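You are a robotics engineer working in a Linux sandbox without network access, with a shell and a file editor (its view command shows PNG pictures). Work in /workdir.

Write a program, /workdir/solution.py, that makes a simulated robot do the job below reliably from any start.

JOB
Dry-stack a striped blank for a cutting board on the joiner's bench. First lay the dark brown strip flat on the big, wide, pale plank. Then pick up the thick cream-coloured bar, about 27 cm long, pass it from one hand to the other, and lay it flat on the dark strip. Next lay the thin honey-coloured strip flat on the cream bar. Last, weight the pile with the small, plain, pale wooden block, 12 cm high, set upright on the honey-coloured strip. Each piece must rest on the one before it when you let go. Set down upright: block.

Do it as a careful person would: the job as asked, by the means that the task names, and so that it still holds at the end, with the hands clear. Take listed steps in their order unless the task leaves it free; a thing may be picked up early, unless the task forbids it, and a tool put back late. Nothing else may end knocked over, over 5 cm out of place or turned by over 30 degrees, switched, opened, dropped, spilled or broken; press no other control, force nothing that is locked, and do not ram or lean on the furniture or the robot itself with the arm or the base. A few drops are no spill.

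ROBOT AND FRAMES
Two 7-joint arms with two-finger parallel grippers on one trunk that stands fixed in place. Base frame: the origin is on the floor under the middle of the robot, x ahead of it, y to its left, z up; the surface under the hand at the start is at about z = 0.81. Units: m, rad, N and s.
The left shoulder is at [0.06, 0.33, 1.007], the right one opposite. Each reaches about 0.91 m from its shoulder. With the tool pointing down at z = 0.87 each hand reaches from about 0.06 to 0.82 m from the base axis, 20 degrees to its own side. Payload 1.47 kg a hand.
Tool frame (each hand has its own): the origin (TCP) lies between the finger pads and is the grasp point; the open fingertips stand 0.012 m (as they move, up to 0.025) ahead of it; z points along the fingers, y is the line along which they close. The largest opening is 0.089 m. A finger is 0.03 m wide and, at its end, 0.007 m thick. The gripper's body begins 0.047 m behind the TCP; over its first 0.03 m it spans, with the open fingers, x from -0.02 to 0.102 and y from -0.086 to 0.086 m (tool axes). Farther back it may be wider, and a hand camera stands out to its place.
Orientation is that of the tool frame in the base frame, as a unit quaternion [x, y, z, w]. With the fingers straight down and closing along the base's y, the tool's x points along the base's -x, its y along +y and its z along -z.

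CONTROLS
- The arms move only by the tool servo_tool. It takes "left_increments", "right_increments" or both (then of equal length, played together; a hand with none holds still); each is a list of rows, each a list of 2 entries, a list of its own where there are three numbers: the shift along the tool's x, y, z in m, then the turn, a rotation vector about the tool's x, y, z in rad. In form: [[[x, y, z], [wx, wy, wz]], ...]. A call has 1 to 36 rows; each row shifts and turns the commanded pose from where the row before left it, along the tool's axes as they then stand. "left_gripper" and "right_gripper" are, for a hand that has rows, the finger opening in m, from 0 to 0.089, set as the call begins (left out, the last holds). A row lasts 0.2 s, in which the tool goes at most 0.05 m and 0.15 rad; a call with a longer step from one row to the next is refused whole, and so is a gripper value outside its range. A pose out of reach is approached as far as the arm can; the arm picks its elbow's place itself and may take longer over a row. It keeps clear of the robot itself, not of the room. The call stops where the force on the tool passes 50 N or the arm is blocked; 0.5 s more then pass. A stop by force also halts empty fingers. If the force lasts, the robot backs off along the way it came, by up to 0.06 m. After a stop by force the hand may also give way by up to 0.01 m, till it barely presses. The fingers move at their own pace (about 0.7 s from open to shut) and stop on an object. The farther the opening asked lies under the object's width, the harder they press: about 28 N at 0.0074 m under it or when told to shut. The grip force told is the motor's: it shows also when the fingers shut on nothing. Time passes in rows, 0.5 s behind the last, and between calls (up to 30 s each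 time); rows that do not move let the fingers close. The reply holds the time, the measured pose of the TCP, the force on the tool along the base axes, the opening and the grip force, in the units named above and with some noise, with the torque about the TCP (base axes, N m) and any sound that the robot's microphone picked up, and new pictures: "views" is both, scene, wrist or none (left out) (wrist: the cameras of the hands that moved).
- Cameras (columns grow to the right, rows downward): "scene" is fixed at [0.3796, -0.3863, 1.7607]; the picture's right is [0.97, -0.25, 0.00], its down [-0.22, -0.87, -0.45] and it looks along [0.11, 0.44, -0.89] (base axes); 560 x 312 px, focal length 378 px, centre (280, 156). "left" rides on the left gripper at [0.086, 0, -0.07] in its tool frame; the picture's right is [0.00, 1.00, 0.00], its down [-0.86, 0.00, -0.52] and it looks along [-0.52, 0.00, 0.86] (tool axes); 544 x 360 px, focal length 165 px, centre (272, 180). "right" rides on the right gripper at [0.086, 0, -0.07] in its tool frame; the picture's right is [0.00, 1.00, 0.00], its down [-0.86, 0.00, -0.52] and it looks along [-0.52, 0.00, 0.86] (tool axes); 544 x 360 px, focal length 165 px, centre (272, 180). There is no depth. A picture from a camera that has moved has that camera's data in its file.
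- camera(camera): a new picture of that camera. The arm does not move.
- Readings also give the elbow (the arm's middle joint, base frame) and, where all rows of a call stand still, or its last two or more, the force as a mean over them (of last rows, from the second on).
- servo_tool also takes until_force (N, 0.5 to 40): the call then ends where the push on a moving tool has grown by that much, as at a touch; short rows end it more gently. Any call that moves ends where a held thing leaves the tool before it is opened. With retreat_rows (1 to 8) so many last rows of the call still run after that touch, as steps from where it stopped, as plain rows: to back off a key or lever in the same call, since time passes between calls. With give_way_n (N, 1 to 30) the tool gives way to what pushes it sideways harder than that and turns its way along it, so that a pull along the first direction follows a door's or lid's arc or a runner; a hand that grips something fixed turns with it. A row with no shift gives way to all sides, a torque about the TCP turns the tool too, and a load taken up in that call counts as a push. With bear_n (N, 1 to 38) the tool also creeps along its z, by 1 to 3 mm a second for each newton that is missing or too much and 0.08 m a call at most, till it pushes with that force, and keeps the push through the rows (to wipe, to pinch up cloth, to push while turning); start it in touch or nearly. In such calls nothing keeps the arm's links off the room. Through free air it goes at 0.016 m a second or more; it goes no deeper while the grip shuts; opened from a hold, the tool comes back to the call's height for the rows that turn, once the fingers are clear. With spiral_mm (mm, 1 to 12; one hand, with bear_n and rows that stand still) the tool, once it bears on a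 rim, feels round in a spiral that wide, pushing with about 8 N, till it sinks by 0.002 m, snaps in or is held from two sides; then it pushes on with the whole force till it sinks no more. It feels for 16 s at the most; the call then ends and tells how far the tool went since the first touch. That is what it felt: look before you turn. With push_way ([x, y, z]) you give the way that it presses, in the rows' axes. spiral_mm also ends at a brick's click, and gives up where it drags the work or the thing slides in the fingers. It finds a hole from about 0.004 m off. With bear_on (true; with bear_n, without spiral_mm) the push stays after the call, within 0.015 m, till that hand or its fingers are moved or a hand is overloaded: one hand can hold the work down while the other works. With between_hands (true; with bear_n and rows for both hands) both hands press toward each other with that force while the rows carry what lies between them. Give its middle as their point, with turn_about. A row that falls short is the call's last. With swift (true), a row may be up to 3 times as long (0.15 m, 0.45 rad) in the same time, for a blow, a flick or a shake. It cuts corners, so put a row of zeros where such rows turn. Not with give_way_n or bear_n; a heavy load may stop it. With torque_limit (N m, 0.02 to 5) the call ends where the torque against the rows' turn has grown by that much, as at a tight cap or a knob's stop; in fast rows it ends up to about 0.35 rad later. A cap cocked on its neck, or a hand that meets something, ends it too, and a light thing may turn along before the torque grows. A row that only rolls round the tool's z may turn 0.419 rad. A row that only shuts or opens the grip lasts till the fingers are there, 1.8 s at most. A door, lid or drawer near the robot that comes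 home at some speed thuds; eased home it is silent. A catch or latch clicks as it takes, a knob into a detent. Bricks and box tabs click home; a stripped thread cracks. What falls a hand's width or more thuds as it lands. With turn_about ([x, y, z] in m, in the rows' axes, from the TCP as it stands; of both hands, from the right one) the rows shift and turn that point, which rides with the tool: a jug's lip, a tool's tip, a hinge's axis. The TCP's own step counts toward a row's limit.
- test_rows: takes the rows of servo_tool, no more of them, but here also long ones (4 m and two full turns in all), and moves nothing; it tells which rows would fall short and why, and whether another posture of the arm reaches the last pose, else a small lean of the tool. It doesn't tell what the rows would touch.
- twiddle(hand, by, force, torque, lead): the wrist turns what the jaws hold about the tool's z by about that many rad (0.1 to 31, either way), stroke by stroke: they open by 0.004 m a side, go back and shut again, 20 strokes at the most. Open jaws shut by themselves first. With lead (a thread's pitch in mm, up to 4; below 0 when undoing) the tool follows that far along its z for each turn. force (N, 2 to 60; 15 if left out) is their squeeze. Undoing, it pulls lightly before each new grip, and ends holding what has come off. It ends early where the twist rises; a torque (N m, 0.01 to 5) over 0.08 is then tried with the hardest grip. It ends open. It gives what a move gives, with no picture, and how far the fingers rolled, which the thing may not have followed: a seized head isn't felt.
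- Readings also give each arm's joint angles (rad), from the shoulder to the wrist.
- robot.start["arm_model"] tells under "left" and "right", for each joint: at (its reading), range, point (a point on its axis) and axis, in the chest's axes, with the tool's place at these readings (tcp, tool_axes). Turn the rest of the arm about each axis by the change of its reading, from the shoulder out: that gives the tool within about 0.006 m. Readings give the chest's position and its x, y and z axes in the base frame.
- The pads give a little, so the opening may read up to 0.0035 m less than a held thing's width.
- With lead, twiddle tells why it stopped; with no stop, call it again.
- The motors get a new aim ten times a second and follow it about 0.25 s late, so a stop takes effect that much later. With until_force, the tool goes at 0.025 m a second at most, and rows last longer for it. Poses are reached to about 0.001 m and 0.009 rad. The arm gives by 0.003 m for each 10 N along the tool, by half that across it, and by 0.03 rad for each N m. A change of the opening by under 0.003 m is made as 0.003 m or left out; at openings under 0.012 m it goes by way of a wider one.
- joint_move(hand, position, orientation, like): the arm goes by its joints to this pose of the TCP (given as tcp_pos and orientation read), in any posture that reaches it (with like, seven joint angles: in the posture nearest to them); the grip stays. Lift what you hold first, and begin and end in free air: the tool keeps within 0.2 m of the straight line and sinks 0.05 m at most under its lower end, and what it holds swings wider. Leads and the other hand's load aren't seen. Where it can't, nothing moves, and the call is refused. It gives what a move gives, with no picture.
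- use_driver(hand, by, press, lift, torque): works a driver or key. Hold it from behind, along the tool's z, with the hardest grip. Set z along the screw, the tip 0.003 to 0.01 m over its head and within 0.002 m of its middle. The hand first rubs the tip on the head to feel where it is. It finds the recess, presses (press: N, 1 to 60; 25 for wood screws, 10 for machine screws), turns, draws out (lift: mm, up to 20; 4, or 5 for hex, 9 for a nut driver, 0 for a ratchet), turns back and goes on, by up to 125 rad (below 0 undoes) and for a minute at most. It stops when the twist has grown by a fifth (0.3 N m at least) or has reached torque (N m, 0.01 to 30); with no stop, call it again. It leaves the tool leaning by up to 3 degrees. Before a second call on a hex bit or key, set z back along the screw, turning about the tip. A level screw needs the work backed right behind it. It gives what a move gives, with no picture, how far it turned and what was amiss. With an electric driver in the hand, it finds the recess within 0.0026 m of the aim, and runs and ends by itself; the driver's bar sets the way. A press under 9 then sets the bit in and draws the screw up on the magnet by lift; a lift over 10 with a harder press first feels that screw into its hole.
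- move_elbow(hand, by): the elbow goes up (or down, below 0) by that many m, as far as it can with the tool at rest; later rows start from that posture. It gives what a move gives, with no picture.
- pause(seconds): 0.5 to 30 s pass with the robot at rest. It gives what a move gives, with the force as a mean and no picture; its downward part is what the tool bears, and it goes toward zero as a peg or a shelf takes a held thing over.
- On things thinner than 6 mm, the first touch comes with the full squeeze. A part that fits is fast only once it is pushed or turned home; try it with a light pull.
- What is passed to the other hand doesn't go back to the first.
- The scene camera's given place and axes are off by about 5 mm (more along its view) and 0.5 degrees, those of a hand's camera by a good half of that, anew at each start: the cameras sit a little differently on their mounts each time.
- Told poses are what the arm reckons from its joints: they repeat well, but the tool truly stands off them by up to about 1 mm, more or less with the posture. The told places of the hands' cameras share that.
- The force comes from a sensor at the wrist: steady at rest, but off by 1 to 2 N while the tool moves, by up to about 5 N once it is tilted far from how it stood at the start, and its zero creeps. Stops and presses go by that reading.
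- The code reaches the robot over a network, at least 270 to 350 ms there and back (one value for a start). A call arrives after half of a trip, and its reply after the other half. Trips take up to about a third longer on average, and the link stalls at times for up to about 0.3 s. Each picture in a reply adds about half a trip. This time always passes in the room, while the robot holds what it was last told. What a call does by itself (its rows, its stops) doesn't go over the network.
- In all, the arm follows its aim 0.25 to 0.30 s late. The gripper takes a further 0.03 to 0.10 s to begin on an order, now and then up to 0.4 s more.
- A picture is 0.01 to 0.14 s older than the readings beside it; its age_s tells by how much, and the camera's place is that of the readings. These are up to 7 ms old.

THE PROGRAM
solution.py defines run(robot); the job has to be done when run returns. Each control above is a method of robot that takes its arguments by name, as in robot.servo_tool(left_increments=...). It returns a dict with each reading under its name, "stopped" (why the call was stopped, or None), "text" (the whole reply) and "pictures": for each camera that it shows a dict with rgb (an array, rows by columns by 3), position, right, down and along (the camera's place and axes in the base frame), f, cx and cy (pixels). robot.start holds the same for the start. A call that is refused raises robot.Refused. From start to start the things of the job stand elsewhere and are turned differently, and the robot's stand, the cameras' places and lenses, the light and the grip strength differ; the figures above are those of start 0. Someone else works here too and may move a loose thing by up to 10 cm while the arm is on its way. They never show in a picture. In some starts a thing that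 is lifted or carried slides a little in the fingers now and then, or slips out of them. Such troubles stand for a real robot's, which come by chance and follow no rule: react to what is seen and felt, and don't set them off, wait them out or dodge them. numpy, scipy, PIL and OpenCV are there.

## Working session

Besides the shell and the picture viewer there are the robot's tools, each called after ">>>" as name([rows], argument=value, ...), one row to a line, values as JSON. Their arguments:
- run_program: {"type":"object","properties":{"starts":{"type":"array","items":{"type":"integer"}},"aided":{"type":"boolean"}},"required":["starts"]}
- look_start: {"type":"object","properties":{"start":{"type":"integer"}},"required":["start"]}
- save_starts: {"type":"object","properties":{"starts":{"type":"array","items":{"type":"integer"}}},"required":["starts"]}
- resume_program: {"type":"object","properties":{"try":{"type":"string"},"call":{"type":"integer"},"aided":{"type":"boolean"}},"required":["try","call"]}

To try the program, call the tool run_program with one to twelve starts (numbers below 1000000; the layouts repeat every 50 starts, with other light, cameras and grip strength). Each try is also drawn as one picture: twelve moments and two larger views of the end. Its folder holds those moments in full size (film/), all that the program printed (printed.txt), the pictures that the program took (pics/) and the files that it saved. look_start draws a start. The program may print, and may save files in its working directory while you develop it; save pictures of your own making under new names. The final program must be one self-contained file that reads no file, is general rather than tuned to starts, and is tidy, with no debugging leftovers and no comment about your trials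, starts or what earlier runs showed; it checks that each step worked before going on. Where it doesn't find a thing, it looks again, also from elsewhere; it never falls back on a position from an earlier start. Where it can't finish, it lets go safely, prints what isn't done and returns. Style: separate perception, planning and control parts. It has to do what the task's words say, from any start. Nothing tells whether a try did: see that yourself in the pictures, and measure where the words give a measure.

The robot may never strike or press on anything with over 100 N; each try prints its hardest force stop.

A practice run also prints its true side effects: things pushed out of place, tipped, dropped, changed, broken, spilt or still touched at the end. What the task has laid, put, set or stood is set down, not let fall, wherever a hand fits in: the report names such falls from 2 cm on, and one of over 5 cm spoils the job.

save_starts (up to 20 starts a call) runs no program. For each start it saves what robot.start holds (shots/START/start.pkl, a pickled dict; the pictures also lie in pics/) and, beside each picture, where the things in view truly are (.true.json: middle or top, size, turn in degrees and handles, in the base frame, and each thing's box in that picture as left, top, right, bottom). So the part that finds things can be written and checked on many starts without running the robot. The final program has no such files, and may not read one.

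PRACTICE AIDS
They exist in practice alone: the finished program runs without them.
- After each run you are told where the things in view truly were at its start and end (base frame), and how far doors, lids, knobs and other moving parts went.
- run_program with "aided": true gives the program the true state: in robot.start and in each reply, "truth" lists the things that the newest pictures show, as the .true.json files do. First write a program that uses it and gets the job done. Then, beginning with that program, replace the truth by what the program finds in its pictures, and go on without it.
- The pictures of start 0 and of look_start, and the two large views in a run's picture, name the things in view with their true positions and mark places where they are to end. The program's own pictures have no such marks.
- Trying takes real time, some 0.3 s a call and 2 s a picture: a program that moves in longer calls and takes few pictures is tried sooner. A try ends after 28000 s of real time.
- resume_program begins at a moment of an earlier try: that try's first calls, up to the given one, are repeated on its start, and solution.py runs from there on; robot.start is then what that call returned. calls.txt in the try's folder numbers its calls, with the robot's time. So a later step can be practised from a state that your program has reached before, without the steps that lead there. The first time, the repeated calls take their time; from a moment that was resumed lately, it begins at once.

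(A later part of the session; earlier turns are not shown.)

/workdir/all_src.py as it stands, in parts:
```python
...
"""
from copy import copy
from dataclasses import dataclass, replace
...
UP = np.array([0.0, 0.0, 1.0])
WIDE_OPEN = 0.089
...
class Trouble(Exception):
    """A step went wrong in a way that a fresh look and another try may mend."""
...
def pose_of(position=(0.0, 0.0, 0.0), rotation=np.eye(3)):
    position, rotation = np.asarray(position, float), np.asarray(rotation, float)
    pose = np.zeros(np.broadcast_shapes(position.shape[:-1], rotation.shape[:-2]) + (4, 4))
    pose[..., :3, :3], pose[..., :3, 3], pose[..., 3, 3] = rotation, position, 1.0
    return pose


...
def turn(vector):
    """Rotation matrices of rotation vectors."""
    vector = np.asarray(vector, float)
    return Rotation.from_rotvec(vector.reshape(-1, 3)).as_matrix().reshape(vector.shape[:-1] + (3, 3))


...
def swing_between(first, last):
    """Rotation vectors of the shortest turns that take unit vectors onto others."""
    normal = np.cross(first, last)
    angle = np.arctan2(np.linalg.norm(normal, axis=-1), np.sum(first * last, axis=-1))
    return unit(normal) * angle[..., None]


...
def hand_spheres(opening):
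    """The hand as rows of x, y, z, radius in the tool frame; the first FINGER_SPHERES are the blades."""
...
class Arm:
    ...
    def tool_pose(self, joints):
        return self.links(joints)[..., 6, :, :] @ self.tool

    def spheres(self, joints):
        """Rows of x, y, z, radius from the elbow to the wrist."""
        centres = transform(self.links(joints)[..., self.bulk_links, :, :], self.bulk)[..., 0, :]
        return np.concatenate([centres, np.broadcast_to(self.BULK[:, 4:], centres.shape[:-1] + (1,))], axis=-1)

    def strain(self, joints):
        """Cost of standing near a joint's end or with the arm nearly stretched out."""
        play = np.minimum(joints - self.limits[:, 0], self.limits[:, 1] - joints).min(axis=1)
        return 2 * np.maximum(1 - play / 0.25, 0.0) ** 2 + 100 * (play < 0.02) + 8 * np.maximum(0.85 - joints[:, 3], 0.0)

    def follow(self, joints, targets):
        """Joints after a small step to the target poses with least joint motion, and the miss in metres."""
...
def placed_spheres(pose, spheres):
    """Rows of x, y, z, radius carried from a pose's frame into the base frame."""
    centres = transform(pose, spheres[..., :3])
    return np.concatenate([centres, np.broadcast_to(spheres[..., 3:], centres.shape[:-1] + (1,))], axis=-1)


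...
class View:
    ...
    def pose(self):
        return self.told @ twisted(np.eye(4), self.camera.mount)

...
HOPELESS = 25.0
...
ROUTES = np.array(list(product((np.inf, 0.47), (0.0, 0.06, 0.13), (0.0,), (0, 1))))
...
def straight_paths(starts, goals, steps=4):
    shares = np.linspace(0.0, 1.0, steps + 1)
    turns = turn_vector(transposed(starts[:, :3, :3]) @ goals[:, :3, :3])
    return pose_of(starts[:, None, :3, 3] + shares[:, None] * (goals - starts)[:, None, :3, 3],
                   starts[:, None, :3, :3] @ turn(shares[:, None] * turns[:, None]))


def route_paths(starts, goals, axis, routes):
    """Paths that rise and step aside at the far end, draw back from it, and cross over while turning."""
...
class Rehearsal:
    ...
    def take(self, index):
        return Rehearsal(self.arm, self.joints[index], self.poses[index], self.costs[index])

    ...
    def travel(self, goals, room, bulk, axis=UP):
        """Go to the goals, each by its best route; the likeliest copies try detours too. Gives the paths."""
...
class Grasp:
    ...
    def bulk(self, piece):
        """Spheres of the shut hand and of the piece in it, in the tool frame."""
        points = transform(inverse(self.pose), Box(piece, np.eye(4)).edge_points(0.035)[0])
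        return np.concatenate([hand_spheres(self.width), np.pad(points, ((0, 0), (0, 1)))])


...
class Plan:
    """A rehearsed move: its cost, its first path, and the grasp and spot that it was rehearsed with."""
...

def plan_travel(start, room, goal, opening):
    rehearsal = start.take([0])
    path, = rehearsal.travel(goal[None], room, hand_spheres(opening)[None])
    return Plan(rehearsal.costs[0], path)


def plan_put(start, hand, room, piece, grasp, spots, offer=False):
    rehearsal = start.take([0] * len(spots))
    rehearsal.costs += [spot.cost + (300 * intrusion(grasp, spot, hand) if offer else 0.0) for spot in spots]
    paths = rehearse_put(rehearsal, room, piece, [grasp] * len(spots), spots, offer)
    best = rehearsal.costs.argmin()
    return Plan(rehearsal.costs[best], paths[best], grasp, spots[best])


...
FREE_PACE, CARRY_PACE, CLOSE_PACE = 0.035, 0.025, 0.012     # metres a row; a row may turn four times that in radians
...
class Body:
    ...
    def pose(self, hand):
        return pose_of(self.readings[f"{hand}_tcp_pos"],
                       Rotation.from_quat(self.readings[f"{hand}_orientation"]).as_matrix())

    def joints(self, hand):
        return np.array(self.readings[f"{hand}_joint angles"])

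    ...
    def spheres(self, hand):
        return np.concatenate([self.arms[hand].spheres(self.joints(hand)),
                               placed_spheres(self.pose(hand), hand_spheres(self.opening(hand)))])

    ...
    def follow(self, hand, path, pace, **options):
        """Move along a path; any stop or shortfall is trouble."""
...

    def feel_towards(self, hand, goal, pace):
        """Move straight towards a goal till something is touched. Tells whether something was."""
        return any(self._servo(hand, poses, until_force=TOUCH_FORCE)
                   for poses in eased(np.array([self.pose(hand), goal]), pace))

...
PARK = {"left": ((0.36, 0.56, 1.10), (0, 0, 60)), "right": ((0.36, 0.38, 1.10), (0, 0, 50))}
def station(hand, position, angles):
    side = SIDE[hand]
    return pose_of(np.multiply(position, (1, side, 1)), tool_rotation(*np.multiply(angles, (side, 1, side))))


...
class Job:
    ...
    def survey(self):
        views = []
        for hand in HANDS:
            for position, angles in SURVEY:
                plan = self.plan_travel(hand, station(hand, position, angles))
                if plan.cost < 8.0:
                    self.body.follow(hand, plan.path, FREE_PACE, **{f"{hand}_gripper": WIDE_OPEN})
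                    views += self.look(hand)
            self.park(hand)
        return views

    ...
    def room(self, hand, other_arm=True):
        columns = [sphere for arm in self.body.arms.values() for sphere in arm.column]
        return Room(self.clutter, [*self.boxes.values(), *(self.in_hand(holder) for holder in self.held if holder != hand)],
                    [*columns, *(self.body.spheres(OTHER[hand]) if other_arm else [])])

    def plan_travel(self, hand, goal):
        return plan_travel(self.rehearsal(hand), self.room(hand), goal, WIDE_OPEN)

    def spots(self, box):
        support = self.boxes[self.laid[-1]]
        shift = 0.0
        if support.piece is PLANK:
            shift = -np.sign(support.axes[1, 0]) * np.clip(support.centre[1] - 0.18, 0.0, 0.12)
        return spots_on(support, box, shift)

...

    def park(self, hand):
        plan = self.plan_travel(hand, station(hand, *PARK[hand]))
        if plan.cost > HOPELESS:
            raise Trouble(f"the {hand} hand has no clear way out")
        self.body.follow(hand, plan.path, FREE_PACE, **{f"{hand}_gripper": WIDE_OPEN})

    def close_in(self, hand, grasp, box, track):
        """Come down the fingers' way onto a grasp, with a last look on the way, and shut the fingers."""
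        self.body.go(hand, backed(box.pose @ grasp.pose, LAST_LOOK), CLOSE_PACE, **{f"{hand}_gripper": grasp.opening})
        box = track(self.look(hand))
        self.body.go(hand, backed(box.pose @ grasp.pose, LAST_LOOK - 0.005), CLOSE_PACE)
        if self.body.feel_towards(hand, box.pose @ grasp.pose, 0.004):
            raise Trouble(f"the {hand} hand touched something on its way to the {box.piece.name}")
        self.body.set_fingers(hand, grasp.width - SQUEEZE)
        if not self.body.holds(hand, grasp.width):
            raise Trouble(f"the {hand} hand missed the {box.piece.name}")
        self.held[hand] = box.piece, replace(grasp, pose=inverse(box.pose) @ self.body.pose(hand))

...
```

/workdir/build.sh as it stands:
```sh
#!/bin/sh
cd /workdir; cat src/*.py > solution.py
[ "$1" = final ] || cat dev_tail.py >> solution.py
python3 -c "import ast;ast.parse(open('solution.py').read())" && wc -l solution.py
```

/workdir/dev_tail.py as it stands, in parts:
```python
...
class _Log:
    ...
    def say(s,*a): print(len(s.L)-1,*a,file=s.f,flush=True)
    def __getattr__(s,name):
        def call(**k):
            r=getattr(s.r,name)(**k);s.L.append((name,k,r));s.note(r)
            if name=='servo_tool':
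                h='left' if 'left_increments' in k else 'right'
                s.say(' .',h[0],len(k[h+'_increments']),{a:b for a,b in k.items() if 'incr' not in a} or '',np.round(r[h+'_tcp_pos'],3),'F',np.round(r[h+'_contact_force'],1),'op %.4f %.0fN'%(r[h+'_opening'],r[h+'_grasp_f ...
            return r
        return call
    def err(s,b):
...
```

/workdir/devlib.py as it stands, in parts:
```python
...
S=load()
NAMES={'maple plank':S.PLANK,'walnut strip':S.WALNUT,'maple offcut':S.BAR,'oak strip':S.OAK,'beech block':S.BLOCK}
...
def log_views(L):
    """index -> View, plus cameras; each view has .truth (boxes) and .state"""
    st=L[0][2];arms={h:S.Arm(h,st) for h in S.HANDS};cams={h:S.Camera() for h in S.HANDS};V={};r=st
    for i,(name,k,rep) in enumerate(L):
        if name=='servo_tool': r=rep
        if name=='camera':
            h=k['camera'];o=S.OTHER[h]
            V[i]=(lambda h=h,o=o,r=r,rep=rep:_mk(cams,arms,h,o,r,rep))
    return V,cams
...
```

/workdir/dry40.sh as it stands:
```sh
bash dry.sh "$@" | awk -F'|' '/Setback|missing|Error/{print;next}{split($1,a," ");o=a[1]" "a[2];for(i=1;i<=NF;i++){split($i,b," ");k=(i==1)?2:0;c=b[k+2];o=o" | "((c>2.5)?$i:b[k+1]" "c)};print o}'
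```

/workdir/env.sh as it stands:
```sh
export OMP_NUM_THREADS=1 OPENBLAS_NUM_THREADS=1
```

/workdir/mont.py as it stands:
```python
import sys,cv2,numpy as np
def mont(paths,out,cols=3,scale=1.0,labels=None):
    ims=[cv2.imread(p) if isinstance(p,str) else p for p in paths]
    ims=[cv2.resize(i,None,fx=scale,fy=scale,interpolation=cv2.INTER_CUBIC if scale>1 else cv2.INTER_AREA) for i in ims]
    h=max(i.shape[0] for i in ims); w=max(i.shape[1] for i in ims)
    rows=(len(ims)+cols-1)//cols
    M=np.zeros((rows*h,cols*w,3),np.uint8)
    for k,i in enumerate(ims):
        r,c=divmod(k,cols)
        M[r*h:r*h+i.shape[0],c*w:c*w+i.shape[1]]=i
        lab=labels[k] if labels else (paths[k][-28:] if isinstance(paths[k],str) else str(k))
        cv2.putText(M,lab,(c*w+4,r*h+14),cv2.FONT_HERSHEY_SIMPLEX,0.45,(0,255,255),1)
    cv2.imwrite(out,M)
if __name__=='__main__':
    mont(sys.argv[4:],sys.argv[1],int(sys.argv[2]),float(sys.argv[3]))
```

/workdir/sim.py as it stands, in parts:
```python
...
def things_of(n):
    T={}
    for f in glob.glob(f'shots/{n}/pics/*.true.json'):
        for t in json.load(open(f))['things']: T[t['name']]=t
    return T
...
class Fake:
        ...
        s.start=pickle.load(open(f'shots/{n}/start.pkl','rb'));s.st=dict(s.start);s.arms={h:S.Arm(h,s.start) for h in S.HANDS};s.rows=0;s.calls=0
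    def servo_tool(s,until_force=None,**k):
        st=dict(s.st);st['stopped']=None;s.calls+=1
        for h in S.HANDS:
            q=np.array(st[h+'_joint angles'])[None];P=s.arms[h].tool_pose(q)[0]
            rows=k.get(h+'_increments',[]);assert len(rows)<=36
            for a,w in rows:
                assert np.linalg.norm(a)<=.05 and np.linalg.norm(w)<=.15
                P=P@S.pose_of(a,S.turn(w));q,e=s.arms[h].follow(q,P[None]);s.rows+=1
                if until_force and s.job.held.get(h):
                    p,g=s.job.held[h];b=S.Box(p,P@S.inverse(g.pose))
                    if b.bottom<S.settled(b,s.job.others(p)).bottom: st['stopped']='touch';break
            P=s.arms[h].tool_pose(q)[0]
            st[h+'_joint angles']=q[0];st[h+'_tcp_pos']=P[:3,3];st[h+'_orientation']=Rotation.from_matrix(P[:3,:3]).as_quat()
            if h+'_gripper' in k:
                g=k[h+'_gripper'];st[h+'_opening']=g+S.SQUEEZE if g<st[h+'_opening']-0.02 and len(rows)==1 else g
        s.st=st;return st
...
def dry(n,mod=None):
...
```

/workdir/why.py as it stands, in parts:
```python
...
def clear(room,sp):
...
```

>>> run_program(starts=[6], aided=true)

```text
start 6: the program ran to its end; ended at 46 s after 10 calls; force stops 0; side effects: none; picture: runs/007_start6/film.png
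truly, at the start (base frame, m): walnut strip middle [0.437, -0.136, 0.817], turned -179.0 degrees; maple plank middle [0.403, 0.24, 0.82], turned 93.0 degrees; maple offcut middle [0.464, -0.238, 0.821], turned -8.0 degrees; oak strip middle [0.761, -0.029, 0.817], turned -2.0 degrees; beech block middle [0.653, 0.156, 0.87], turned 102.0 degrees; joiner mallet middle [0.534, -0.376, 0.875], turned -90.0 degrees; bench holdfast middle [0.536, -0.45, 0.879], turned -90.0 degrees; long pine plank middle [0.77, 0.25, 1.202], turned -90.0 degrees; pliers middle [0.823, -0.252, 0.878], turned -82.0 degrees
truly, at the end (base frame, m): walnut strip middle [0.437, -0.136, 0.817], turned -179.0 degrees; maple plank middle [0.403, 0.24, 0.82], turned 93.0 degrees; maple offcut middle [0.464, -0.238, 0.821], turned -8.0 degrees; oak strip middle [0.761, -0.029, 0.817], turned -2.0 degrees; beech block middle [0.653, 0.156, 0.87], turned 102.0 degrees; belt sander middle [0.477, 0.718, 0.912], turned -90.0 degrees; joiner mallet middle [0.534, -0.376, 0.875], turned -90.0 degrees; bench holdfast middle [0.536, -0.45, 0.879], turned -90.0 degrees; dowel jig middle [0.67, 0.515, 0.875], turned -85.0 degrees; belt sander front roller middle [0.59, 0.761, 0.838], turned to 0.0 degrees (shut 0.0, open 360.0); aluminium track middle [0.65, 0.83, 1.175], turned -90.0 degrees; long padauk plank middle [0.73, 0.45, 1.235], turned -90.0 degrees
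truly, parts that move: belt sander front roller turns from 0 (shut) to 360 (open) degrees: 0 at the start, 0 to 0 on the way, 0 at the end
0.56 1.1 ] elbow [-0.0219, 0.3821, 1.2881] t 16.5 None | time_s: 16.5 / left_tcp_pos: [0.3605, 0.5594, 1.1] / left_orientation: [-0.499, 0.866, 0.001, 0.0] / left_contact_force: [0.2, -0.1, -0.2] / left_ft_torque: [
left like [ 1.53 -0.68 -1.45  1.48  2.46 -1.61  1.05] got [ 1.53 -0.56 -1.59  1.46  2.58 -1.65  0.93] [0.36 0.56 1.1 ] elbow [0.1063, 0.489, 1.2551] t 22.4 None | time_s: 22.4 / left_tcp_pos: [0.3602, 0.5596, 1.1001] / left_orientation: [-0.5, 0.866, -0.001, 0.0] / left_contact_force: [0.0, 0.3, 0.0] / left_ft_torque: [
left like [ 0.21 -0.46 -0.66  1.99 -0.28  1.52 -2.48] got [ 0.24 -0.46 -0.68  1.98 -0.29  1.53 -2.47] [0.36 0.56 1.1 ] elbow [-0.0231, 0.3842, 1.2882] t 28.4 None | time_s: 28.4 / left_tcp_pos: [0.3603, 0.5599, 1.0998] / left_orientation: [-0.499, 0.866, 0.002, 0.0] / left_contact_force: [0.1, 0.3, -0.1] / left_ft_torque:
right like [ 1.36 -0.61 -0.78  2.12 -0.42  1.5  -2.42] got [ 0.87 -0.82 -0.63  2.16 -0.45  1.68 -1.91] [ 0.36 -0.38  1.1 ] elbow [-0.035, -0.492, 1.2378] t 30.1 None | time_s: 30.1 / left_tcp_pos: [0.3605, 0.5594, 1.0999] / left_orientation: [-0.5, 0.866, 0.001, 0.0] / left_contact_force: [0.1, 0.1, 0.0] / left_ft_torque: [-
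right like [ 1.14  0.45 -0.97  1.91 -1.74 -1.29  1.07] got [ 0.78 -0.18 -0.91  2.07 -2.37 -1.25  1.33] [ 0.38 -0.2   1.1 ] elbow [0.0729, -0.3748, 1.3011] t 35.4 None | time_s: 35.4 / left_tcp_pos: [0.3603, 0.5599, 1.0998] / left_orientation: [-0.5, 0.866, 0.001, 0.0] / left_contact_force: [0.2, 0.3, -0.2] / left_ft_torque: [
right like [ 0.87 -0.82 -0.63  2.16 -0.45  1.68 -1.91] got [ 0.85 -0.81 -0.62  2.16 -0.44  1.68 -1.92] [ 0.36 -0.38  1.1 ] elbow [-0.037, -0.4882, 1.24] t 40.3 None | time_s: 40.3 / left_tcp_pos: [0.3602, 0.5598, 1.0999] / left_orientation: [-0.5, 0.866, 0.001, 0.0] / left_contact_force: [0.1, 0.2, 0.0] / left_ft_torque: [-
right like [ 1.99  0.79 -2.53  2.16  0.42  1.67  2.7 ] got [ 1.8  -1.47 -0.62  2.04 -0.89  2.31 -0.36] [ 0.36 -0.38  1.1 ] elbow [0.1559, -0.6021, 1.0801] t 43.0 None | time_s: 43.0 / left_tcp_pos: [0.3602, 0.5599, 1.0998] / left_orientation: [-0.5, 0.866, 0.001, 0.0] / left_contact_force: [0.1, 0.2, 0.0] / left_ft_torque: [-
right like [ 0.87 -0.82 -0.63  2.16 -0.45  1.68 -1.91] got [ 0.85 -0.8  -0.62  2.15 -0.43  1.68 -1.93] [ 0.36 -0.38  1.1 ] elbow [-0.0361, -0.4859, 1.2411] t 45.8 None | time_s: 45.8 / left_tcp_pos: [0.3603, 0.5599, 1.0998] / left_orientation: [-0.5, 0.866, 0.001, 0.0] / left_contact_force: [0.0, 0.2, 0.0] / left_ft_torque: [-
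```

```bash
cd /workdir && cut -d'|' -f1 runs/007_start6/printed.txt | head -4; cat runs/007_start6/calls.txt | cut -c1-150
```

```text
left like [ 0.73 -0.39 -0.13  2.02 -0.05  1.5  -2.53] got [ 0.21 -0.46 -0.66  1.99 -0.28  1.52 -2.48] [0.36 0.56 1.1 ] elbow [-0.0239, 0.3809, 1.2879] t 2.3 None 
left like [ 1.99  0.79 -2.53  2.16  0.42  1.67  2.7 ] got [ 0.22  0.38 -1.23  1.44 -2.79 -1.58  0.76] [0.36 0.56 1.1 ] elbow [0.192, 0.3519, 1.2731] t 8.3 None 
left like [ 0.21 -0.46 -0.66  1.99 -0.28  1.52 -2.48] got [ 0.22 -0.45 -0.67  1.98 -0.28  1.52 -2.48] [0.36 0.56 1.1 ] elbow [-0.0219, 0.3821, 1.2881] t 16.5 None 
left like [ 1.53 -0.68 -1.45  1.48  2.46 -1.61  1.05] got [ 1.53 -0.56 -1.59  1.46  2.58 -1.65  0.93] [0.36 0.56 1.1 ] elbow [0.1063, 0.489, 1.2551] t 22.4 None 
1 2.3 s joint_move
2 8.3 s joint_move
3 16.5 s joint_move
4 22.4 s joint_move
5 28.4 s joint_move
6 30.1 s joint_move
7 35.4 s joint_move
8 40.3 s joint_move
9 43.0 s joint_move
10 45.8 s joint_move
```

View /workdir/runs/007_start6/film.png

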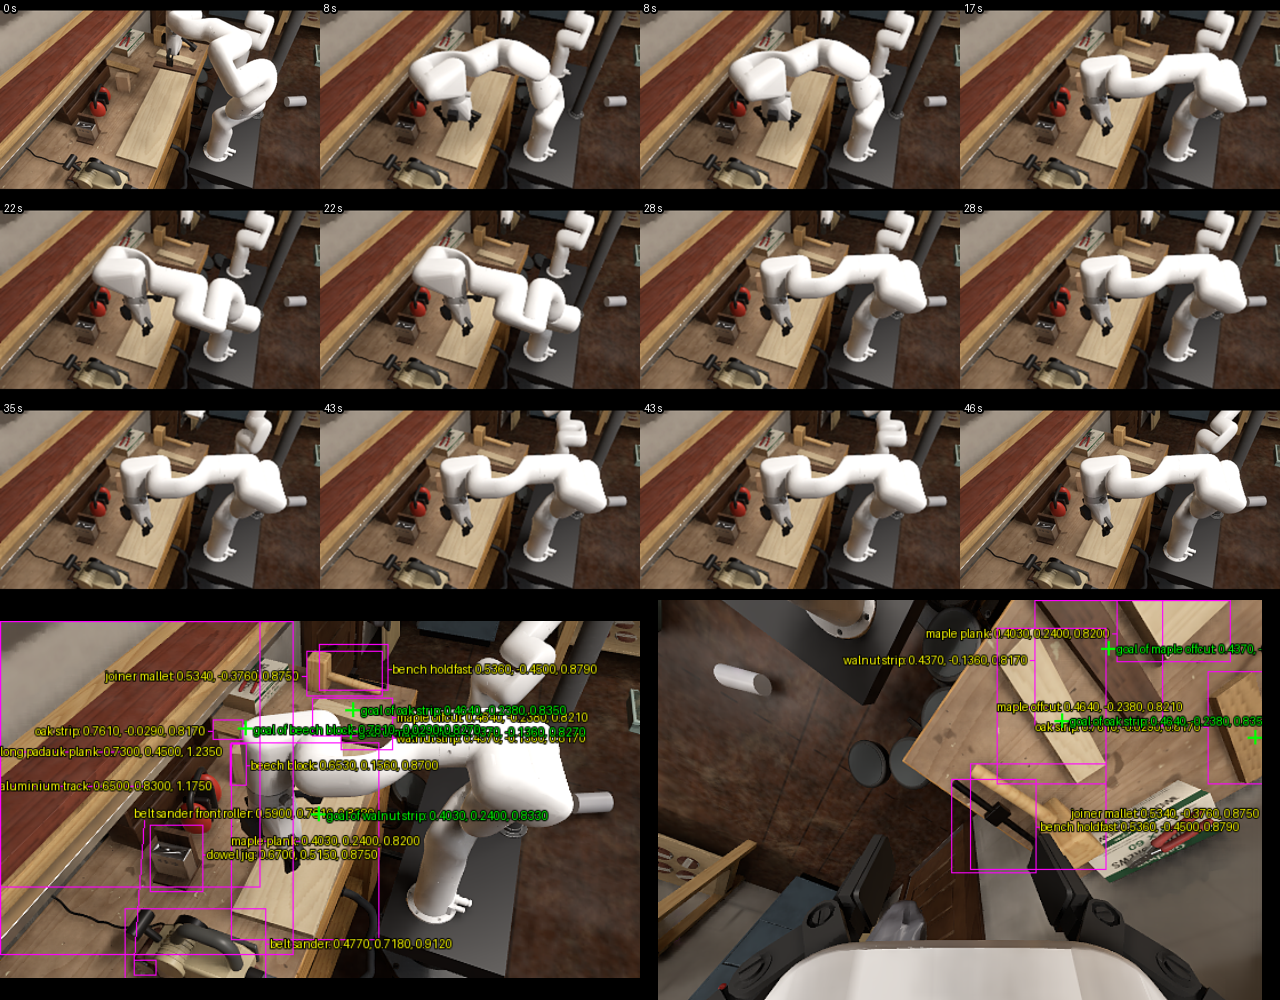

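```bash
cd /workdir && . ./env.sh && cat > ed.py <<'EOF'
def sub(path,old,new,count=1):
    path=path if path.endswith('.py') else __import__('glob').glob(f'/workdir/src/{path}_*.py')[0]
    s=open(path).read();assert s.count(old)>=1,(path,old);open(path,'w').write(s.replace(old,new,count))
def between(path,a,b,new):
    path=path if path.endswith('.py') else __import__('glob').glob(f'/workdir/src/{path}_*.py')[0]
    s=open(path).read();i=s.index(a);j=s.index(b,i) if b else len(s);open(path,'w').write(s[:i]+new+s[j:])
EOF
python3 - <<'EOF'
from ed import *
sub('10','''        """Cost of standing near a joint's end or with the arm nearly stretched out."""''','''        """Cost of standing near a joint's end, nearly stretched out, or with the wrist bent over backwards."""''')
sub('10','''        return 2 * np.maximum(1 - play / 0.25, 0.0) ** 2 + 100 * (play < 0.02) + 8 * np.maximum(0.85 - joints[:, 3], 0.0)''',
'''        return (2 * np.maximum(1 - play / 0.25, 0.0) ** 2 + 100 * (play < 0.02)
                + 8 * np.maximum(0.85 - joints[:, 3], 0.0) + 2 * np.clip(0.4 - joints[:, 5], 0.0, 0.6))''')
between('30','def plan_travel(','def plan_put(','''def plan_travel(start, room, goals):
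    """The way of an empty hand to one of the goals; the earlier ones are preferred."""
    rehearsal = start.take([0] * len(goals))
    rehearsal.costs += np.arange(len(goals))
    paths = rehearsal.travel(np.array(goals), room, np.array([hand_spheres(WIDE_OPEN)] * len(goals)))
    return Plan(rehearsal.costs.min(), paths[rehearsal.costs.argmin()])


''')
between('50','    def plan_travel(','    def spots(','')
sub('50','plan = self.plan_travel(hand, station(hand, position, angles))','plan = plan_travel(self.rehearsal(hand), self.room(hand), [station(hand, position, angles)])')
between('50','    def park(','    def close_in(','''    def park(self, hand):
        """Draw the hand out to its side, turned as is easiest, and there bring the arm into its home posture."""
        home, axes = station(hand, *PARK[hand]), self.body.pose(hand)[:3, :3]
        hanging = turn(swing_between(axes[:, 2], -UP)) @ axes
        goals = [home, pose_of(home[:3, 3], hanging), pose_of(home[:3, 3], axes)]
        plan = plan_travel(self.rehearsal(hand), self.room(hand), goals)
        if plan.cost >= HOPELESS:
            raise Trouble(f"the {hand} hand has no clear way out")
        self.body.follow(hand, plan.path, FREE_PACE, **{f"{hand}_gripper": WIDE_OPEN})
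        self.body.unwind(hand, home)

''')
sub('40','''    def feel_towards(''','''    def unwind(self, hand, goal):
        """Go by the joints to a pose in free air, in a posture like that of the start, if the robot can."""
        with suppress(self.robot.Refused):
            self.readings = self.robot.joint_move(
                hand=hand, position=goal[:3, 3].tolist(), like=list(self.robot.start[f"{hand}_joint angles"]),
                orientation=Rotation.from_matrix(goal[:3, :3]).as_quat().tolist())

    def feel_towards(''')
sub('00','from copy import copy','from contextlib import suppress\nfrom copy import copy')
sub('sim.py','    def servo_tool(','''    def joint_move(s,hand,position,orientation,like):
        q=np.array(like)[None];A=s.arms[hand];goal=S.pose_of(position,Rotation.from_quat(orientation).as_matrix())
        for P in S.straight_paths(A.tool_pose(q),goal[None],12)[0]: q,e=A.follow(q,P[None])
        s.st={**s.st,hand+'_joint angles':q[0],hand+'_tcp_pos':np.array(position),hand+'_orientation':orientation};return s.st
    def servo_tool(''')
sub('dev_tail.py',"            return r\n        return call","            if name=='joint_move': s.say(' j',k['hand'][0],np.round(r[k['hand']+'_joint angles'],2),'t%.0f'%r['time_s'],r['stopped'] or '')\n            return r\n        return call")
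sub('devlib.py',"if name=='servo_tool': r=rep","if name!='camera': r=rep")
EOF
./build.sh && time bash dry40.sh 6 14 21 25 26 30 32 38
```

```text
1497 solution.py
6 25s | r 1.2 | r 1.7 | l 1.3 | l 1.9 | l 1.5
14 23s | r 1.2 | l 2.8 w60+29 off+35 lean24 hd-11 camU | r 1.4 | r 13.3 w50+11 off+65 lean34 hd90 camT | l 3.3 w40+34 off+13 lean54 hd-80 camT
    Setback: there is no clear way to carry the honey strip.
21 24s | r 1.2 | r 2.5 | l 1.2 | r 3.7 w50+34 off+0 lean44 hd-15 camT
    Setback: there is no clear way to take the block.
25 16s | r 1.0 | l 2.3 | r 1.5 | l 7.7 w50+19 off-85 lean52 hd-92 camT | l 25.0 None
    Setback: there is no clear way to carry the honey strip.
26 22s | r 1.2 | r 2.4 | l 1.3 | l 4.5 w50+19 off+65 lean52 hd-1 camT
30 24s | r 1.2 | r 1.8 | l 1.2 | l 2.1 | r 6.3 w40+19 off-9 lean78 hd1 camT
32 15s | r 1.2 | l 2.0 | r 1.5 | l 2.3 | r 2.0
    Setback: there is no clear way to take the honey strip.
38 14s | r 1.1 | r 3.0 w60+29 off-65 lean12 hd0 camU | l 1.2 | l 25.0 None
real	1m30.596s
user	2m42.232s
sys	0m3.552s
```

```bash
cd /workdir && . ./env.sh && cat > t_out.py <<'EOF'
import why
from why import *
op=S.plan_put
def pt(start,hand,room,piece,grasp,spots,offer=False):
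    p=op(start,hand,room,piece,grasp,spots,offer)
    if p.cost>8:
        print('  put %.1f'%p.cost,'q',start.joints[0],'at',start.poses[0,:3,3],'z',start.poses[0,:3,2],'x',start.poses[0,:3,0])
        for s in spots:
          for k in (0,1,8,9):
            goal=s.beside@grasp.pose
            path=S.route_paths(start.poses,goal[None],grasp.pose[None,2,:3],S.ROUTES[k:k+1])[0]
            q=start.joints[:1];Q=[];M=[]
            for P in path[1:]: q,e=start.arm.follow(q,P[None]);Q.append(q[0]);M.append(e[0])
            Q=np.array(Q);play=np.minimum(Q-start.arm.limits[:,0],start.arm.limits[:,1]-Q)
            sp=np.concatenate([S.placed_spheres(path[1:],grasp.bulk(piece)[None]),start.arm.spheres(Q)],1)
            print('    ',goal[:3,2],S.ROUTES[k],'miss %.3f'%max(M),'play %.2f j%d'%(play.min(),play.min(0).argmin()+1),'end',Q[-1],clear(room,sp))
    return p
S.plan_put=pt
for n in map(int,sys.argv[1:]): j=dry(n)
EOF
(python3 t_out.py 21 > s1.txt 2>&1 & python3 why.py 25b 25o 38o 14o 22b 10b > s2.txt 2>&1; wait; cat s1.txt s2.txt | cut -c1-200)
```

```text
  put 31.6 q [ 0.72  0.86 -0.42  1.4  -0.53  0.4   1.23] at [ 0.78 -0.07  0.87] z [ 0.67 -0.18 -0.72] x [ 0.69 -0.19  0.69]
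     [ 0.01  0.69 -0.72] [inf  0.  0.  0.] miss 0.000 play 1.09 j4 end [-0.32  0.88  1.31  2.01 -0.76  0.35 -0.29] clut 5(s41) wall -48(s55) block -10(s54)
     [ 0.01  0.69 -0.72] [inf  0.  0.  1.] miss 0.304 play -2.34 j7 end [-0.17  0.58  1.13  2.06  0.08  0.24  5.39] rack -50(s89) clut -5(s41) wall -48(s55) block -14(s25)
     [ 0.01  0.69 -0.72] [0.47 0.06 0.   0.  ] miss 0.009 play 0.75 j4 end [-0.33  0.91  1.32  2.   -0.81  0.36 -0.26] rack -11(s86) clut 5(s41) wall -48(s55)
     [ 0.01  0.69 -0.72] [0.47 0.06 0.   1.  ] miss 0.194 play -2.63 j7 end [ 0.73  2.15 -0.02 -1.25  0.55  1.63  5.68] bench -68(s79) rack -44(s87) clut 5(s41) wall -48(s55)
     [ 0.01  0.69 -0.72] [inf  0.  0.  0.] miss 0.000 play 0.97 j2 end [-0.13  1.09  1.21  1.43 -0.55  0.65 -0.7 ] rack -15(s34) clut -5(s41) wall -48(s55) block -16(s47)
     [ 0.01  0.69 -0.72] [inf  0.  0.  1.] miss 0.458 play -0.85 j4 end [ 0.79  1.77  0.54 -0.66  0.1   1.54 -0.99] bench -96(s89) rack -15(s34) clut -5(s41) wall -48(s55) plank -48(s88) block -22(s31
     [ 0.01  0.69 -0.72] [0.47 0.06 0.   0.  ] miss 0.006 play 0.77 j4 end [-0.14  1.12  1.23  1.43 -0.6   0.66 -0.67] rack -15(s34) clut 5(s41) wall -48(s55)
     [ 0.01  0.69 -0.72] [0.47 0.06 0.   1.  ] miss 0.255 play -1.80 j7 end [0.52 0.66 0.17 1.41 0.78 0.72 4.85] rack -45(s88) clut 5(s41) wall -48(s55)
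     [-0.01 -0.69 -0.72] [inf  0.  0.  0.] miss 0.184 play 0.24 j4 end [ 1.    1.48 -0.63  0.19  0.39  2.22  2.3 ] clut 5(s41) wall -48(s55) block 2(s24)
     [-0.01 -0.69 -0.72] [inf  0.  0.  1.] miss 0.403 play -1.44 j7 end [ 1.56  0.88 -1.11  0.54  0.03  2.04 -4.49] rack -48(s88) clut 5(s41) wall -48(s55) block -15(s48) dark  1(s89) cream -21(s89)
     [-0.01 -0.69 -0.72] [0.47 0.06 0.   0.  ] miss 0.235 play 0.27 j4 end [ 1.53  0.92 -1.05  0.72 -0.15  2.07  1.67] rack -11(s86) clut 5(s41) wall -48(s55)
     [-0.01 -0.69 -0.72] [0.47 0.06 0.   1.  ] miss 0.501 play -2.50 j6 end [ 1.04  1.06 -4.4   0.32 -2.62 -3.76 -3.8 ] rack -50(s89) clut 5(s41) wall -48(s55) plank -5(s87) dark  -19(s87) cream -41(s
     [-0.01 -0.69 -0.72] [inf  0.  0.  0.] miss 0.389 play 0.04 j4 end [ 0.45  1.68 -0.35 -0.01  0.34  2.31  1.83] rack -15(s34) clut 5(s41) wall -48(s55) block -24(s24)
     [-0.01 -0.69 -0.72] [inf  0.  0.  1.] miss 0.440 play 0.16 j7 end [ 0.22  1.12  0.1   0.78 -0.13  1.48 -2.58] bench 1(s89) rack -50(s89) clut -5(s41) wall -48(s55) plank -19(s89) block -18(s18) d
     [-0.01 -0.69 -0.72] [0.47 0.06 0.   0.  ] miss 0.338 play 0.11 j4 end [ 1.22  1.09 -0.84  0.55  0.07  2.02  1.68] rack -15(s34) clut 5(s41) wall -48(s55)
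     [-0.01 -0.69 -0.72] [0.47 0.06 0.   1.  ] miss 0.514 play -2.24 j6 end [ 1.15  2.05 -2.44  0.79 -3.06 -2.89  0.23] bench -64(s81) rack -49(s89) clut 5(s41) wall -48(s55) plank -18(s85) dark  -23(
    Setback: there is no clear way to carry the honey strip.
21 27s r 1.2 w50+19 off+0 lean12 hd0 camT|r 2.5 w60+29 off-65 lean12 hd0 camU|l 1.2 w60+29 off+20 lean24 hd-91 camU|r 3.7 w50+34 off+0 lean44 hd-15 camT
25b left 60.0 None
25b right 60.0 None
25o left 7.7 w50+19 off-85 lean52 hd-92 camT own 2.6
     leg 1.2 strain 0.0 rack 5(s44)
     leg 1.1 strain 0.0 block 2(s23)
     leg 1.3 strain 0.0 block 2(s23)
     leg 1.3 strain 0.0 block 4(s24)
     leg 0.1 strain 0.0 
     leg 0.0 strain 0.0 
     leg 0.1 strain 0.0 
25o right 7.9 w50+19 off+0 lean44 hd88 camT own 1.0
     leg 100.4 strain 0.0 rack -50(s34)
     leg 1.0 strain 0.0 clut 7(s19)
     leg 2.5 strain 0.0 clut -7(s19)
     leg 2.5 strain 0.0 clut -7(s19)
     leg 0.7 strain 0.0 
     leg 0.1 strain 0.0 
     leg 0.0 strain 0.0 
     leg 0.1 strain 0.0 
     leg 0.1 strain 0.0 
     leg 0.1 strain 0.0 
     leg 0.1 strain 0.0 
     leg 0.6 strain 0.4 
     leg 0.7 strain 0.7 
     leg 0.8 strain 0.7 
     leg 1.0 strain 0.4 
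     leg 0.0 strain 0.0 
     leg 0.1 strain 0.0 
     leg 0.1 strain 0.0 
     leg 0.6 strain 0.3 
     leg 0.7 strain 0.7 
     leg 0.7 strain 0.7 
     leg 0.9 strain 0.3 
38o left 60.0 None
38o right 28.4 w50+19 off+0 lean52 hd92 camT own 1.0
     leg 4.7 strain 0.0 rack 5(s44) clut -17(s25)
     leg 4.7 strain 0.0 clut -17(s25)
     leg 11.2 strain 0.0 clut -31(s19)
     leg 7.1 strain 0.0 clut -21(s19)
     leg 2.6 strain 0.5 clut -5(s49)
     leg 1.3 strain 0.5 rack 8(s34)
     leg 1.1 strain 1.0 
     leg 1.2 strain 1.2 
     leg 0.8 strain 0.7 
     leg 0.1 strain 0.0 
     leg 0.1 strain 0.0 
     leg 0.1 strain 0.0 
     leg 0.6 strain 0.4 
     leg 0.7 strain 0.7 
     leg 0.8 strain 0.7 
     leg 1.0 strain 0.4 
     leg 0.0 strain 0.0 
     leg 0.1 strain 0.0 
     leg 0.1 strain 0.0 
     leg 0.6 strain 0.3 
     leg 0.7 strain 0.7 
     leg 0.7 strain 0.7 
     leg 0.9 strain 0.3 
14o left 22.1 w50+34 off+0 lean34 hd-90 camT own 0.7
     leg 1.2 strain 0.0 rack 6(s44)
     leg 1.5 strain 0.9 block 8(s31)
     leg 1.2 strain 1.1 
     leg 17.7 strain 1.1 rack 1(s34) block -10(s49)
     leg 17.2 strain 0.0 rack -8(s88) block -11(s35)
     leg 0.1 strain 0.0 
     leg 0.0 strain 0.0 
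     leg 0.1 strain 0.0 
14o right 13.3 w50+11 off+65 lean34 hd90 camT own 2.3
     leg 1.6 strain 0.0 rack 8(s34) clut 4(s31)
     leg 1.5 strain 0.0 clut -1(s19)
     leg 1.2 strain 0.0 clut 1(s19)
     leg 14.2 strain 0.0 clut 7(s19) cream -9(s49)
     leg 3.1 strain 0.0 rack 1(s34) clut -2(s31)
     leg 1.3 strain 1.2 
     leg 1.5 strain 1.5 
     leg 0.9 strain 0.9 
     leg 0.1 strain 0.0 
     leg 0.1 strain 0.0 
     leg 0.1 strain 0.0 
     leg 0.6 strain 0.4 
     leg 0.7 strain 0.7 
     leg 0.8 strain 0.7 
     leg 1.0 strain 0.4 
     leg 0.1 strain 0.0 
     leg 0.1 strain 0.0 
     leg 0.1 strain 0.0 
     leg 0.6 strain 0.4 
     leg 0.7 strain 0.7 
     leg 0.8 strain 0.7 
     leg 0.9 strain 0.4 
22b left 35.3 w40+34 off+12 lean66 hd-62 camT own 0.7
     leg 2.9 strain 0.0 clut -9(s9)
     leg 2.8 strain 0.0 clut -9(s9)
     leg 12.2 strain 0.2 clut -32(s31)
     leg 13.4 strain 0.2 clut -32(s31)
     leg 6.5 strain 0.2 rack -3(s80) clut -12(s31)
     leg 6.0 strain 0.0 clut -22(s31)
     leg 0.1 strain 0.0 
     leg 0.0 strain 0.0 
     leg 0.1 strain 0.0 
22b right 60.0 None
10b left 20.5 w40+11 off-9 lean78 hd-89 camT own 1.2
     leg 3.0 strain 0.0 clut -9(s25)
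     leg 3.2 strain 0.0 rack 1(s44) clut -9(s25)
     leg 7.5 strain 0.0 clut -23(s42) block 4(s23)
     leg 5.7 strain 0.0 clut -17(s25)
     leg 4.5 strain 0.0 clut -17(s25)
     leg 2.9 strain 0.0 rack 3(s80) clut -9(s25)
     leg 0.1 strain 0.0 
     leg 0.0 strain 0.0 
     leg 0.1 strain 0.0 
10b right 21.1 w40+34 off+12 lean66 hd91 camU own 2.1
     leg 1.2 strain 0.0 clut 7(s28)
     leg 7.4 strain 1.0 clut -21(s24)
     leg 8.4 strain 1.0 clut -21(s24)
     leg 7.0 strain 1.0 rack 7(s80) clut -21(s24)
     leg 1.9 strain 0.0 rack 1(s80) clut -1(s28)
     leg 0.1 strain 0.0 
     leg 0.0 strain 0.0 
     leg 0.1 strain 0.0 
```

View /workdir/v/a.png

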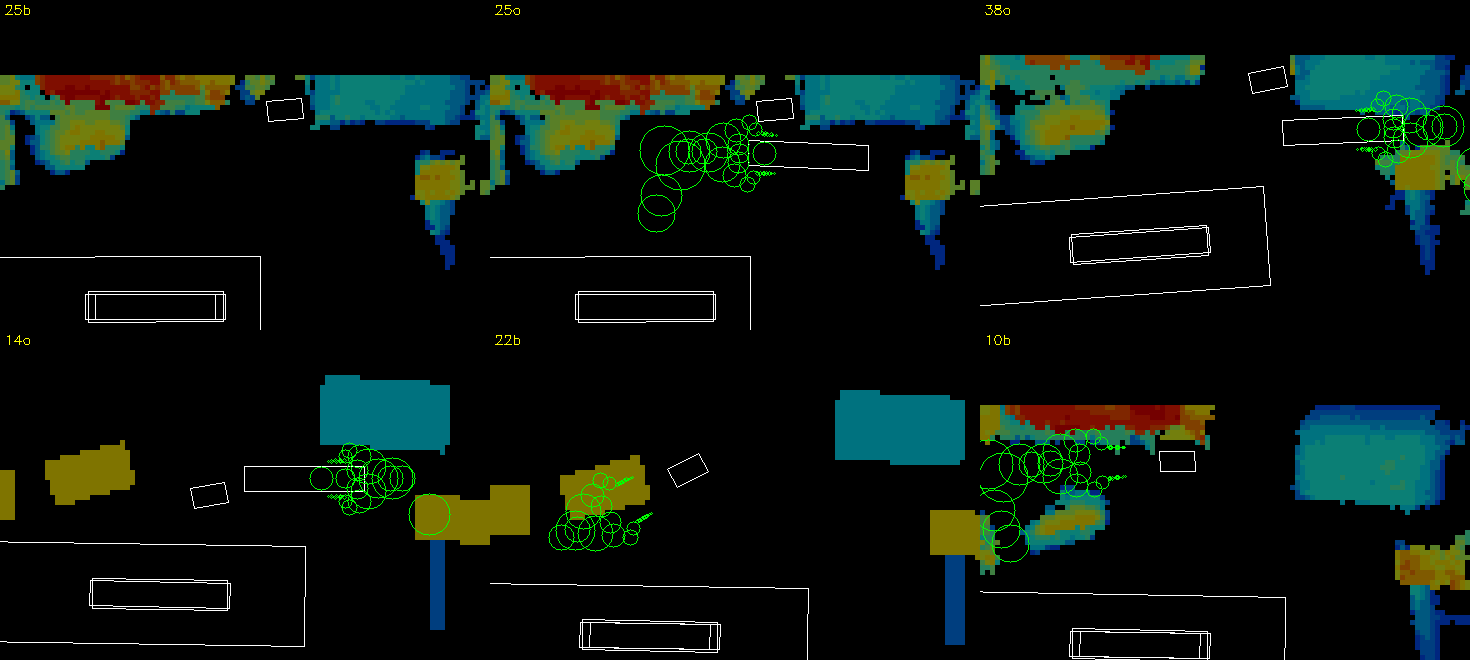

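```bash
cd /workdir && . ./env.sh && cat > t_rack.py <<'EOF'
from sim import *
rows=[]
for n in range(40):
    T=things_of(n);m=T.get('joiner mallet');
    g=lambda k:'(%.3f %.3f %.0f)'%(*T[k]['centre'][:2],T[k]['yaw']) if k in T else '-'
    print(n,'mal',g('joiner mallet'),'pine',g('long pine plank'),'oak',g('oak strip'),'blk',g('beech block'))
seen={}
for n in range(40):
    T=things_of(n)
    if 'joiner mallet' not in T: continue
    m=np.array(T['joiner mallet']['centre'])*(1,1,0)
    for k,t in T.items():
        if k not in NAMES and 'size' in t: seen.setdefault(k,[]).append((*(t['centre']-m),*t['size'],t['yaw']))
for k,v in seen.items(): v=np.array(v);print(k,len(v),v.mean(0).round(3),v.std(0)[:2].round(3))
EOF
python3 t_rack.py
```

```text
0 mal (0.575 -0.376 -90) pine - oak (0.701 -0.012 -132) blk (0.661 0.156 155)
1 mal (0.524 -0.354 -90) pine - oak (0.675 -0.076 91) blk (0.734 0.110 25)
2 mal (0.471 -0.426 -90) pine (0.720 0.200 -90) oak (0.637 -0.160 -90) blk (0.659 0.023 -76)
3 mal (0.475 -0.326 -90) pine (0.770 0.250 -90) oak (0.694 -0.031 0) blk (0.681 0.102 -133)
4 mal (0.473 -0.426 -90) pine (0.720 0.200 -90) oak (0.639 -0.160 -90) blk (0.631 0.111 -145)
5 mal (0.525 -0.273 -90) pine - oak (0.690 -0.007 -90) blk (0.768 0.051 25)
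6 mal (0.534 -0.376 -90) pine (0.770 0.250 -90) oak (0.761 -0.029 -2) blk (0.653 0.156 102)
7 mal (0.441 -0.376 -90) pine (0.770 0.250 -90) oak (0.688 0.040 122) blk (0.557 0.107 -26)
8 mal (0.475 -0.344 -90) pine (0.770 0.250 -90) oak (0.596 0.075 93) blk (0.749 0.039 -14)
9 mal (0.521 -0.376 -90) pine (0.770 0.250 -90) oak (0.708 -0.066 5) blk (0.671 0.090 61)
10 mal (0.435 -0.376 -90) pine (0.770 0.250 -90) oak (0.644 -0.053 -19) blk (0.737 0.105 -179)
11 mal (0.474 -0.320 -90) pine (0.770 0.250 -90) oak (0.640 -0.054 -90) blk (0.712 -0.007 172)
12 mal (0.475 -0.265 -90) pine (0.770 0.300 -90) oak (0.640 0.001 -90) blk (0.634 0.168 -84)
13 mal (0.434 -0.376 -90) pine (0.770 0.250 -90) oak (0.619 -0.017 0) blk (0.637 0.102 -167)
14 mal (0.536 -0.376 -90) pine (0.770 0.250 -90) oak (0.702 -0.110 -90) blk (0.669 0.081 10)
15 mal (0.527 -0.326 -90) pine (0.770 0.300 -90) oak (0.692 -0.060 -90) blk (0.627 0.219 -58)
16 mal (0.513 -0.376 -90) pine (0.770 0.250 -90) oak (0.746 -0.065 17) blk (0.657 0.112 -50)
17 mal (0.474 -0.355 -90) pine (0.770 0.250 -90) oak (0.640 -0.089 -90) blk (0.590 0.123 -131)
18 mal (0.487 -0.376 -90) pine - oak (0.651 -0.002 129) blk (0.657 0.162 -147)
19 mal (0.474 -0.332 -90) pine (0.770 0.250 -90) oak (0.640 -0.066 -90) blk (0.611 0.099 -89)
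20 mal (0.524 -0.344 -90) pine - oak (0.729 0.036 93) blk (0.627 0.018 109)
21 mal (0.573 -0.376 -90) pine - oak (0.776 -0.066 -15) blk (0.731 0.097 130)
22 mal (0.507 -0.426 -90) pine (0.770 0.200 -90) oak (0.638 0.030 -92) blk (0.719 0.104 28)
23 mal (0.474 -0.338 -90) pine (0.770 0.250 -90) oak (0.674 -0.017 -178) blk (0.648 0.124 178)
24 mal (0.475 -0.343 -90) pine (0.770 0.250 -90) oak (0.688 -0.051 175) blk (0.707 0.061 -138)
25 mal (0.537 -0.376 -90) pine (0.770 0.250 -90) oak (0.689 -0.137 -92) blk (0.780 -0.070 5)
26 mal (0.524 -0.394 -90) pine - oak (0.839 -0.067 179) blk (0.753 0.058 -177)
27 mal (0.383 -0.426 -90) pine (0.720 0.200 -90) oak (0.540 -0.080 -99) blk (0.471 0.105 -22)
28 mal (0.441 -0.376 -90) pine (0.770 0.250 -90) oak (0.621 -0.018 -6) blk (0.718 0.149 129)
29 mal (0.474 -0.376 -90) pine (0.770 0.200 -90) oak (0.681 -0.072 0) blk (0.631 0.141 134)
30 mal (0.487 -0.426 -90) pine (0.720 0.200 -90) oak (0.653 -0.160 -90) blk (0.803 -0.077 -89)
31 mal - pine - oak (0.729 -0.110 -90) blk (0.757 0.143 154)
32 mal (0.445 -0.326 -90) pine - oak (0.590 -0.108 90) blk (0.685 0.050 156)
33 mal (0.483 -0.426 -90) pine (0.720 0.200 -90) oak (0.650 -0.208 -87) blk (0.673 0.095 -36)
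34 mal (0.475 -0.309 -90) pine (0.770 0.250 -90) oak (0.640 -0.043 -90) blk (0.689 0.164 99)
35 mal (0.525 -0.359 -90) pine (0.820 0.200 -90) oak (0.690 -0.093 -90) blk (0.763 0.120 170)
36 mal (0.510 -0.376 -90) pine (0.770 0.250 -90) oak (0.663 -0.185 -82) blk (0.700 0.075 -142)
37 mal (0.523 -0.326 -90) pine (0.770 0.300 -90) oak (0.689 -0.060 -90) blk (0.627 0.170 -18)
38 mal (0.559 -0.376 -90) pine - oak (0.739 -0.226 92) blk (0.840 -0.076 -169)
39 mal (0.474 -0.320 -90) pine (0.770 0.250 -90) oak (0.640 -0.054 -90) blk (0.731 0.086 -163)
joiner mallet 39 [ 0.00e+00  0.00e+00  8.75e-01  8.20e-02  2.61e-01  1.31e-01 -9.00e+01] [0. 0.]
bench holdfast 36 [ 2.00e-03 -7.40e-02  8.79e-01  5.00e-02  2.72e-01  1.40e-01 -9.00e+01] [0. 0.]
long pine plank 30 [ 2.800e-01  6.070e-01  1.202e+00  2.550e+00  2.400e-01  3.500e-02
 -9.000e+01] [0.034 0.025]
ear muffs 25 [  0.176   0.696   0.878   0.161   0.085   0.136 -75.   ] [0. 0.]
pliers 16 [ 2.89e-01  1.24e-01  8.78e-01  1.73e-01  4.00e-02  1.60e-02 -8.20e+01] [0. 0.]
long padauk plank 8 [ 2.500e-01  8.190e-01  1.235e+00  2.000e+00  1.400e-01  3.000e-02
 -9.000e+01] [0.04  0.013]
screw carton 8 [ 2.96e-01  1.06e-01  8.40e-01  2.50e-01  1.30e-01  6.00e-02 -9.40e+01] [0. 0.]
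dowel jig 4 [  0.135   0.891   0.875   0.09    0.09    0.13  -85.   ] [0.001 0.   ]
wooden tool tote 1 [  0.407   0.656   0.895   0.5     0.1     0.17  -90.   ] [0. 0.]
```

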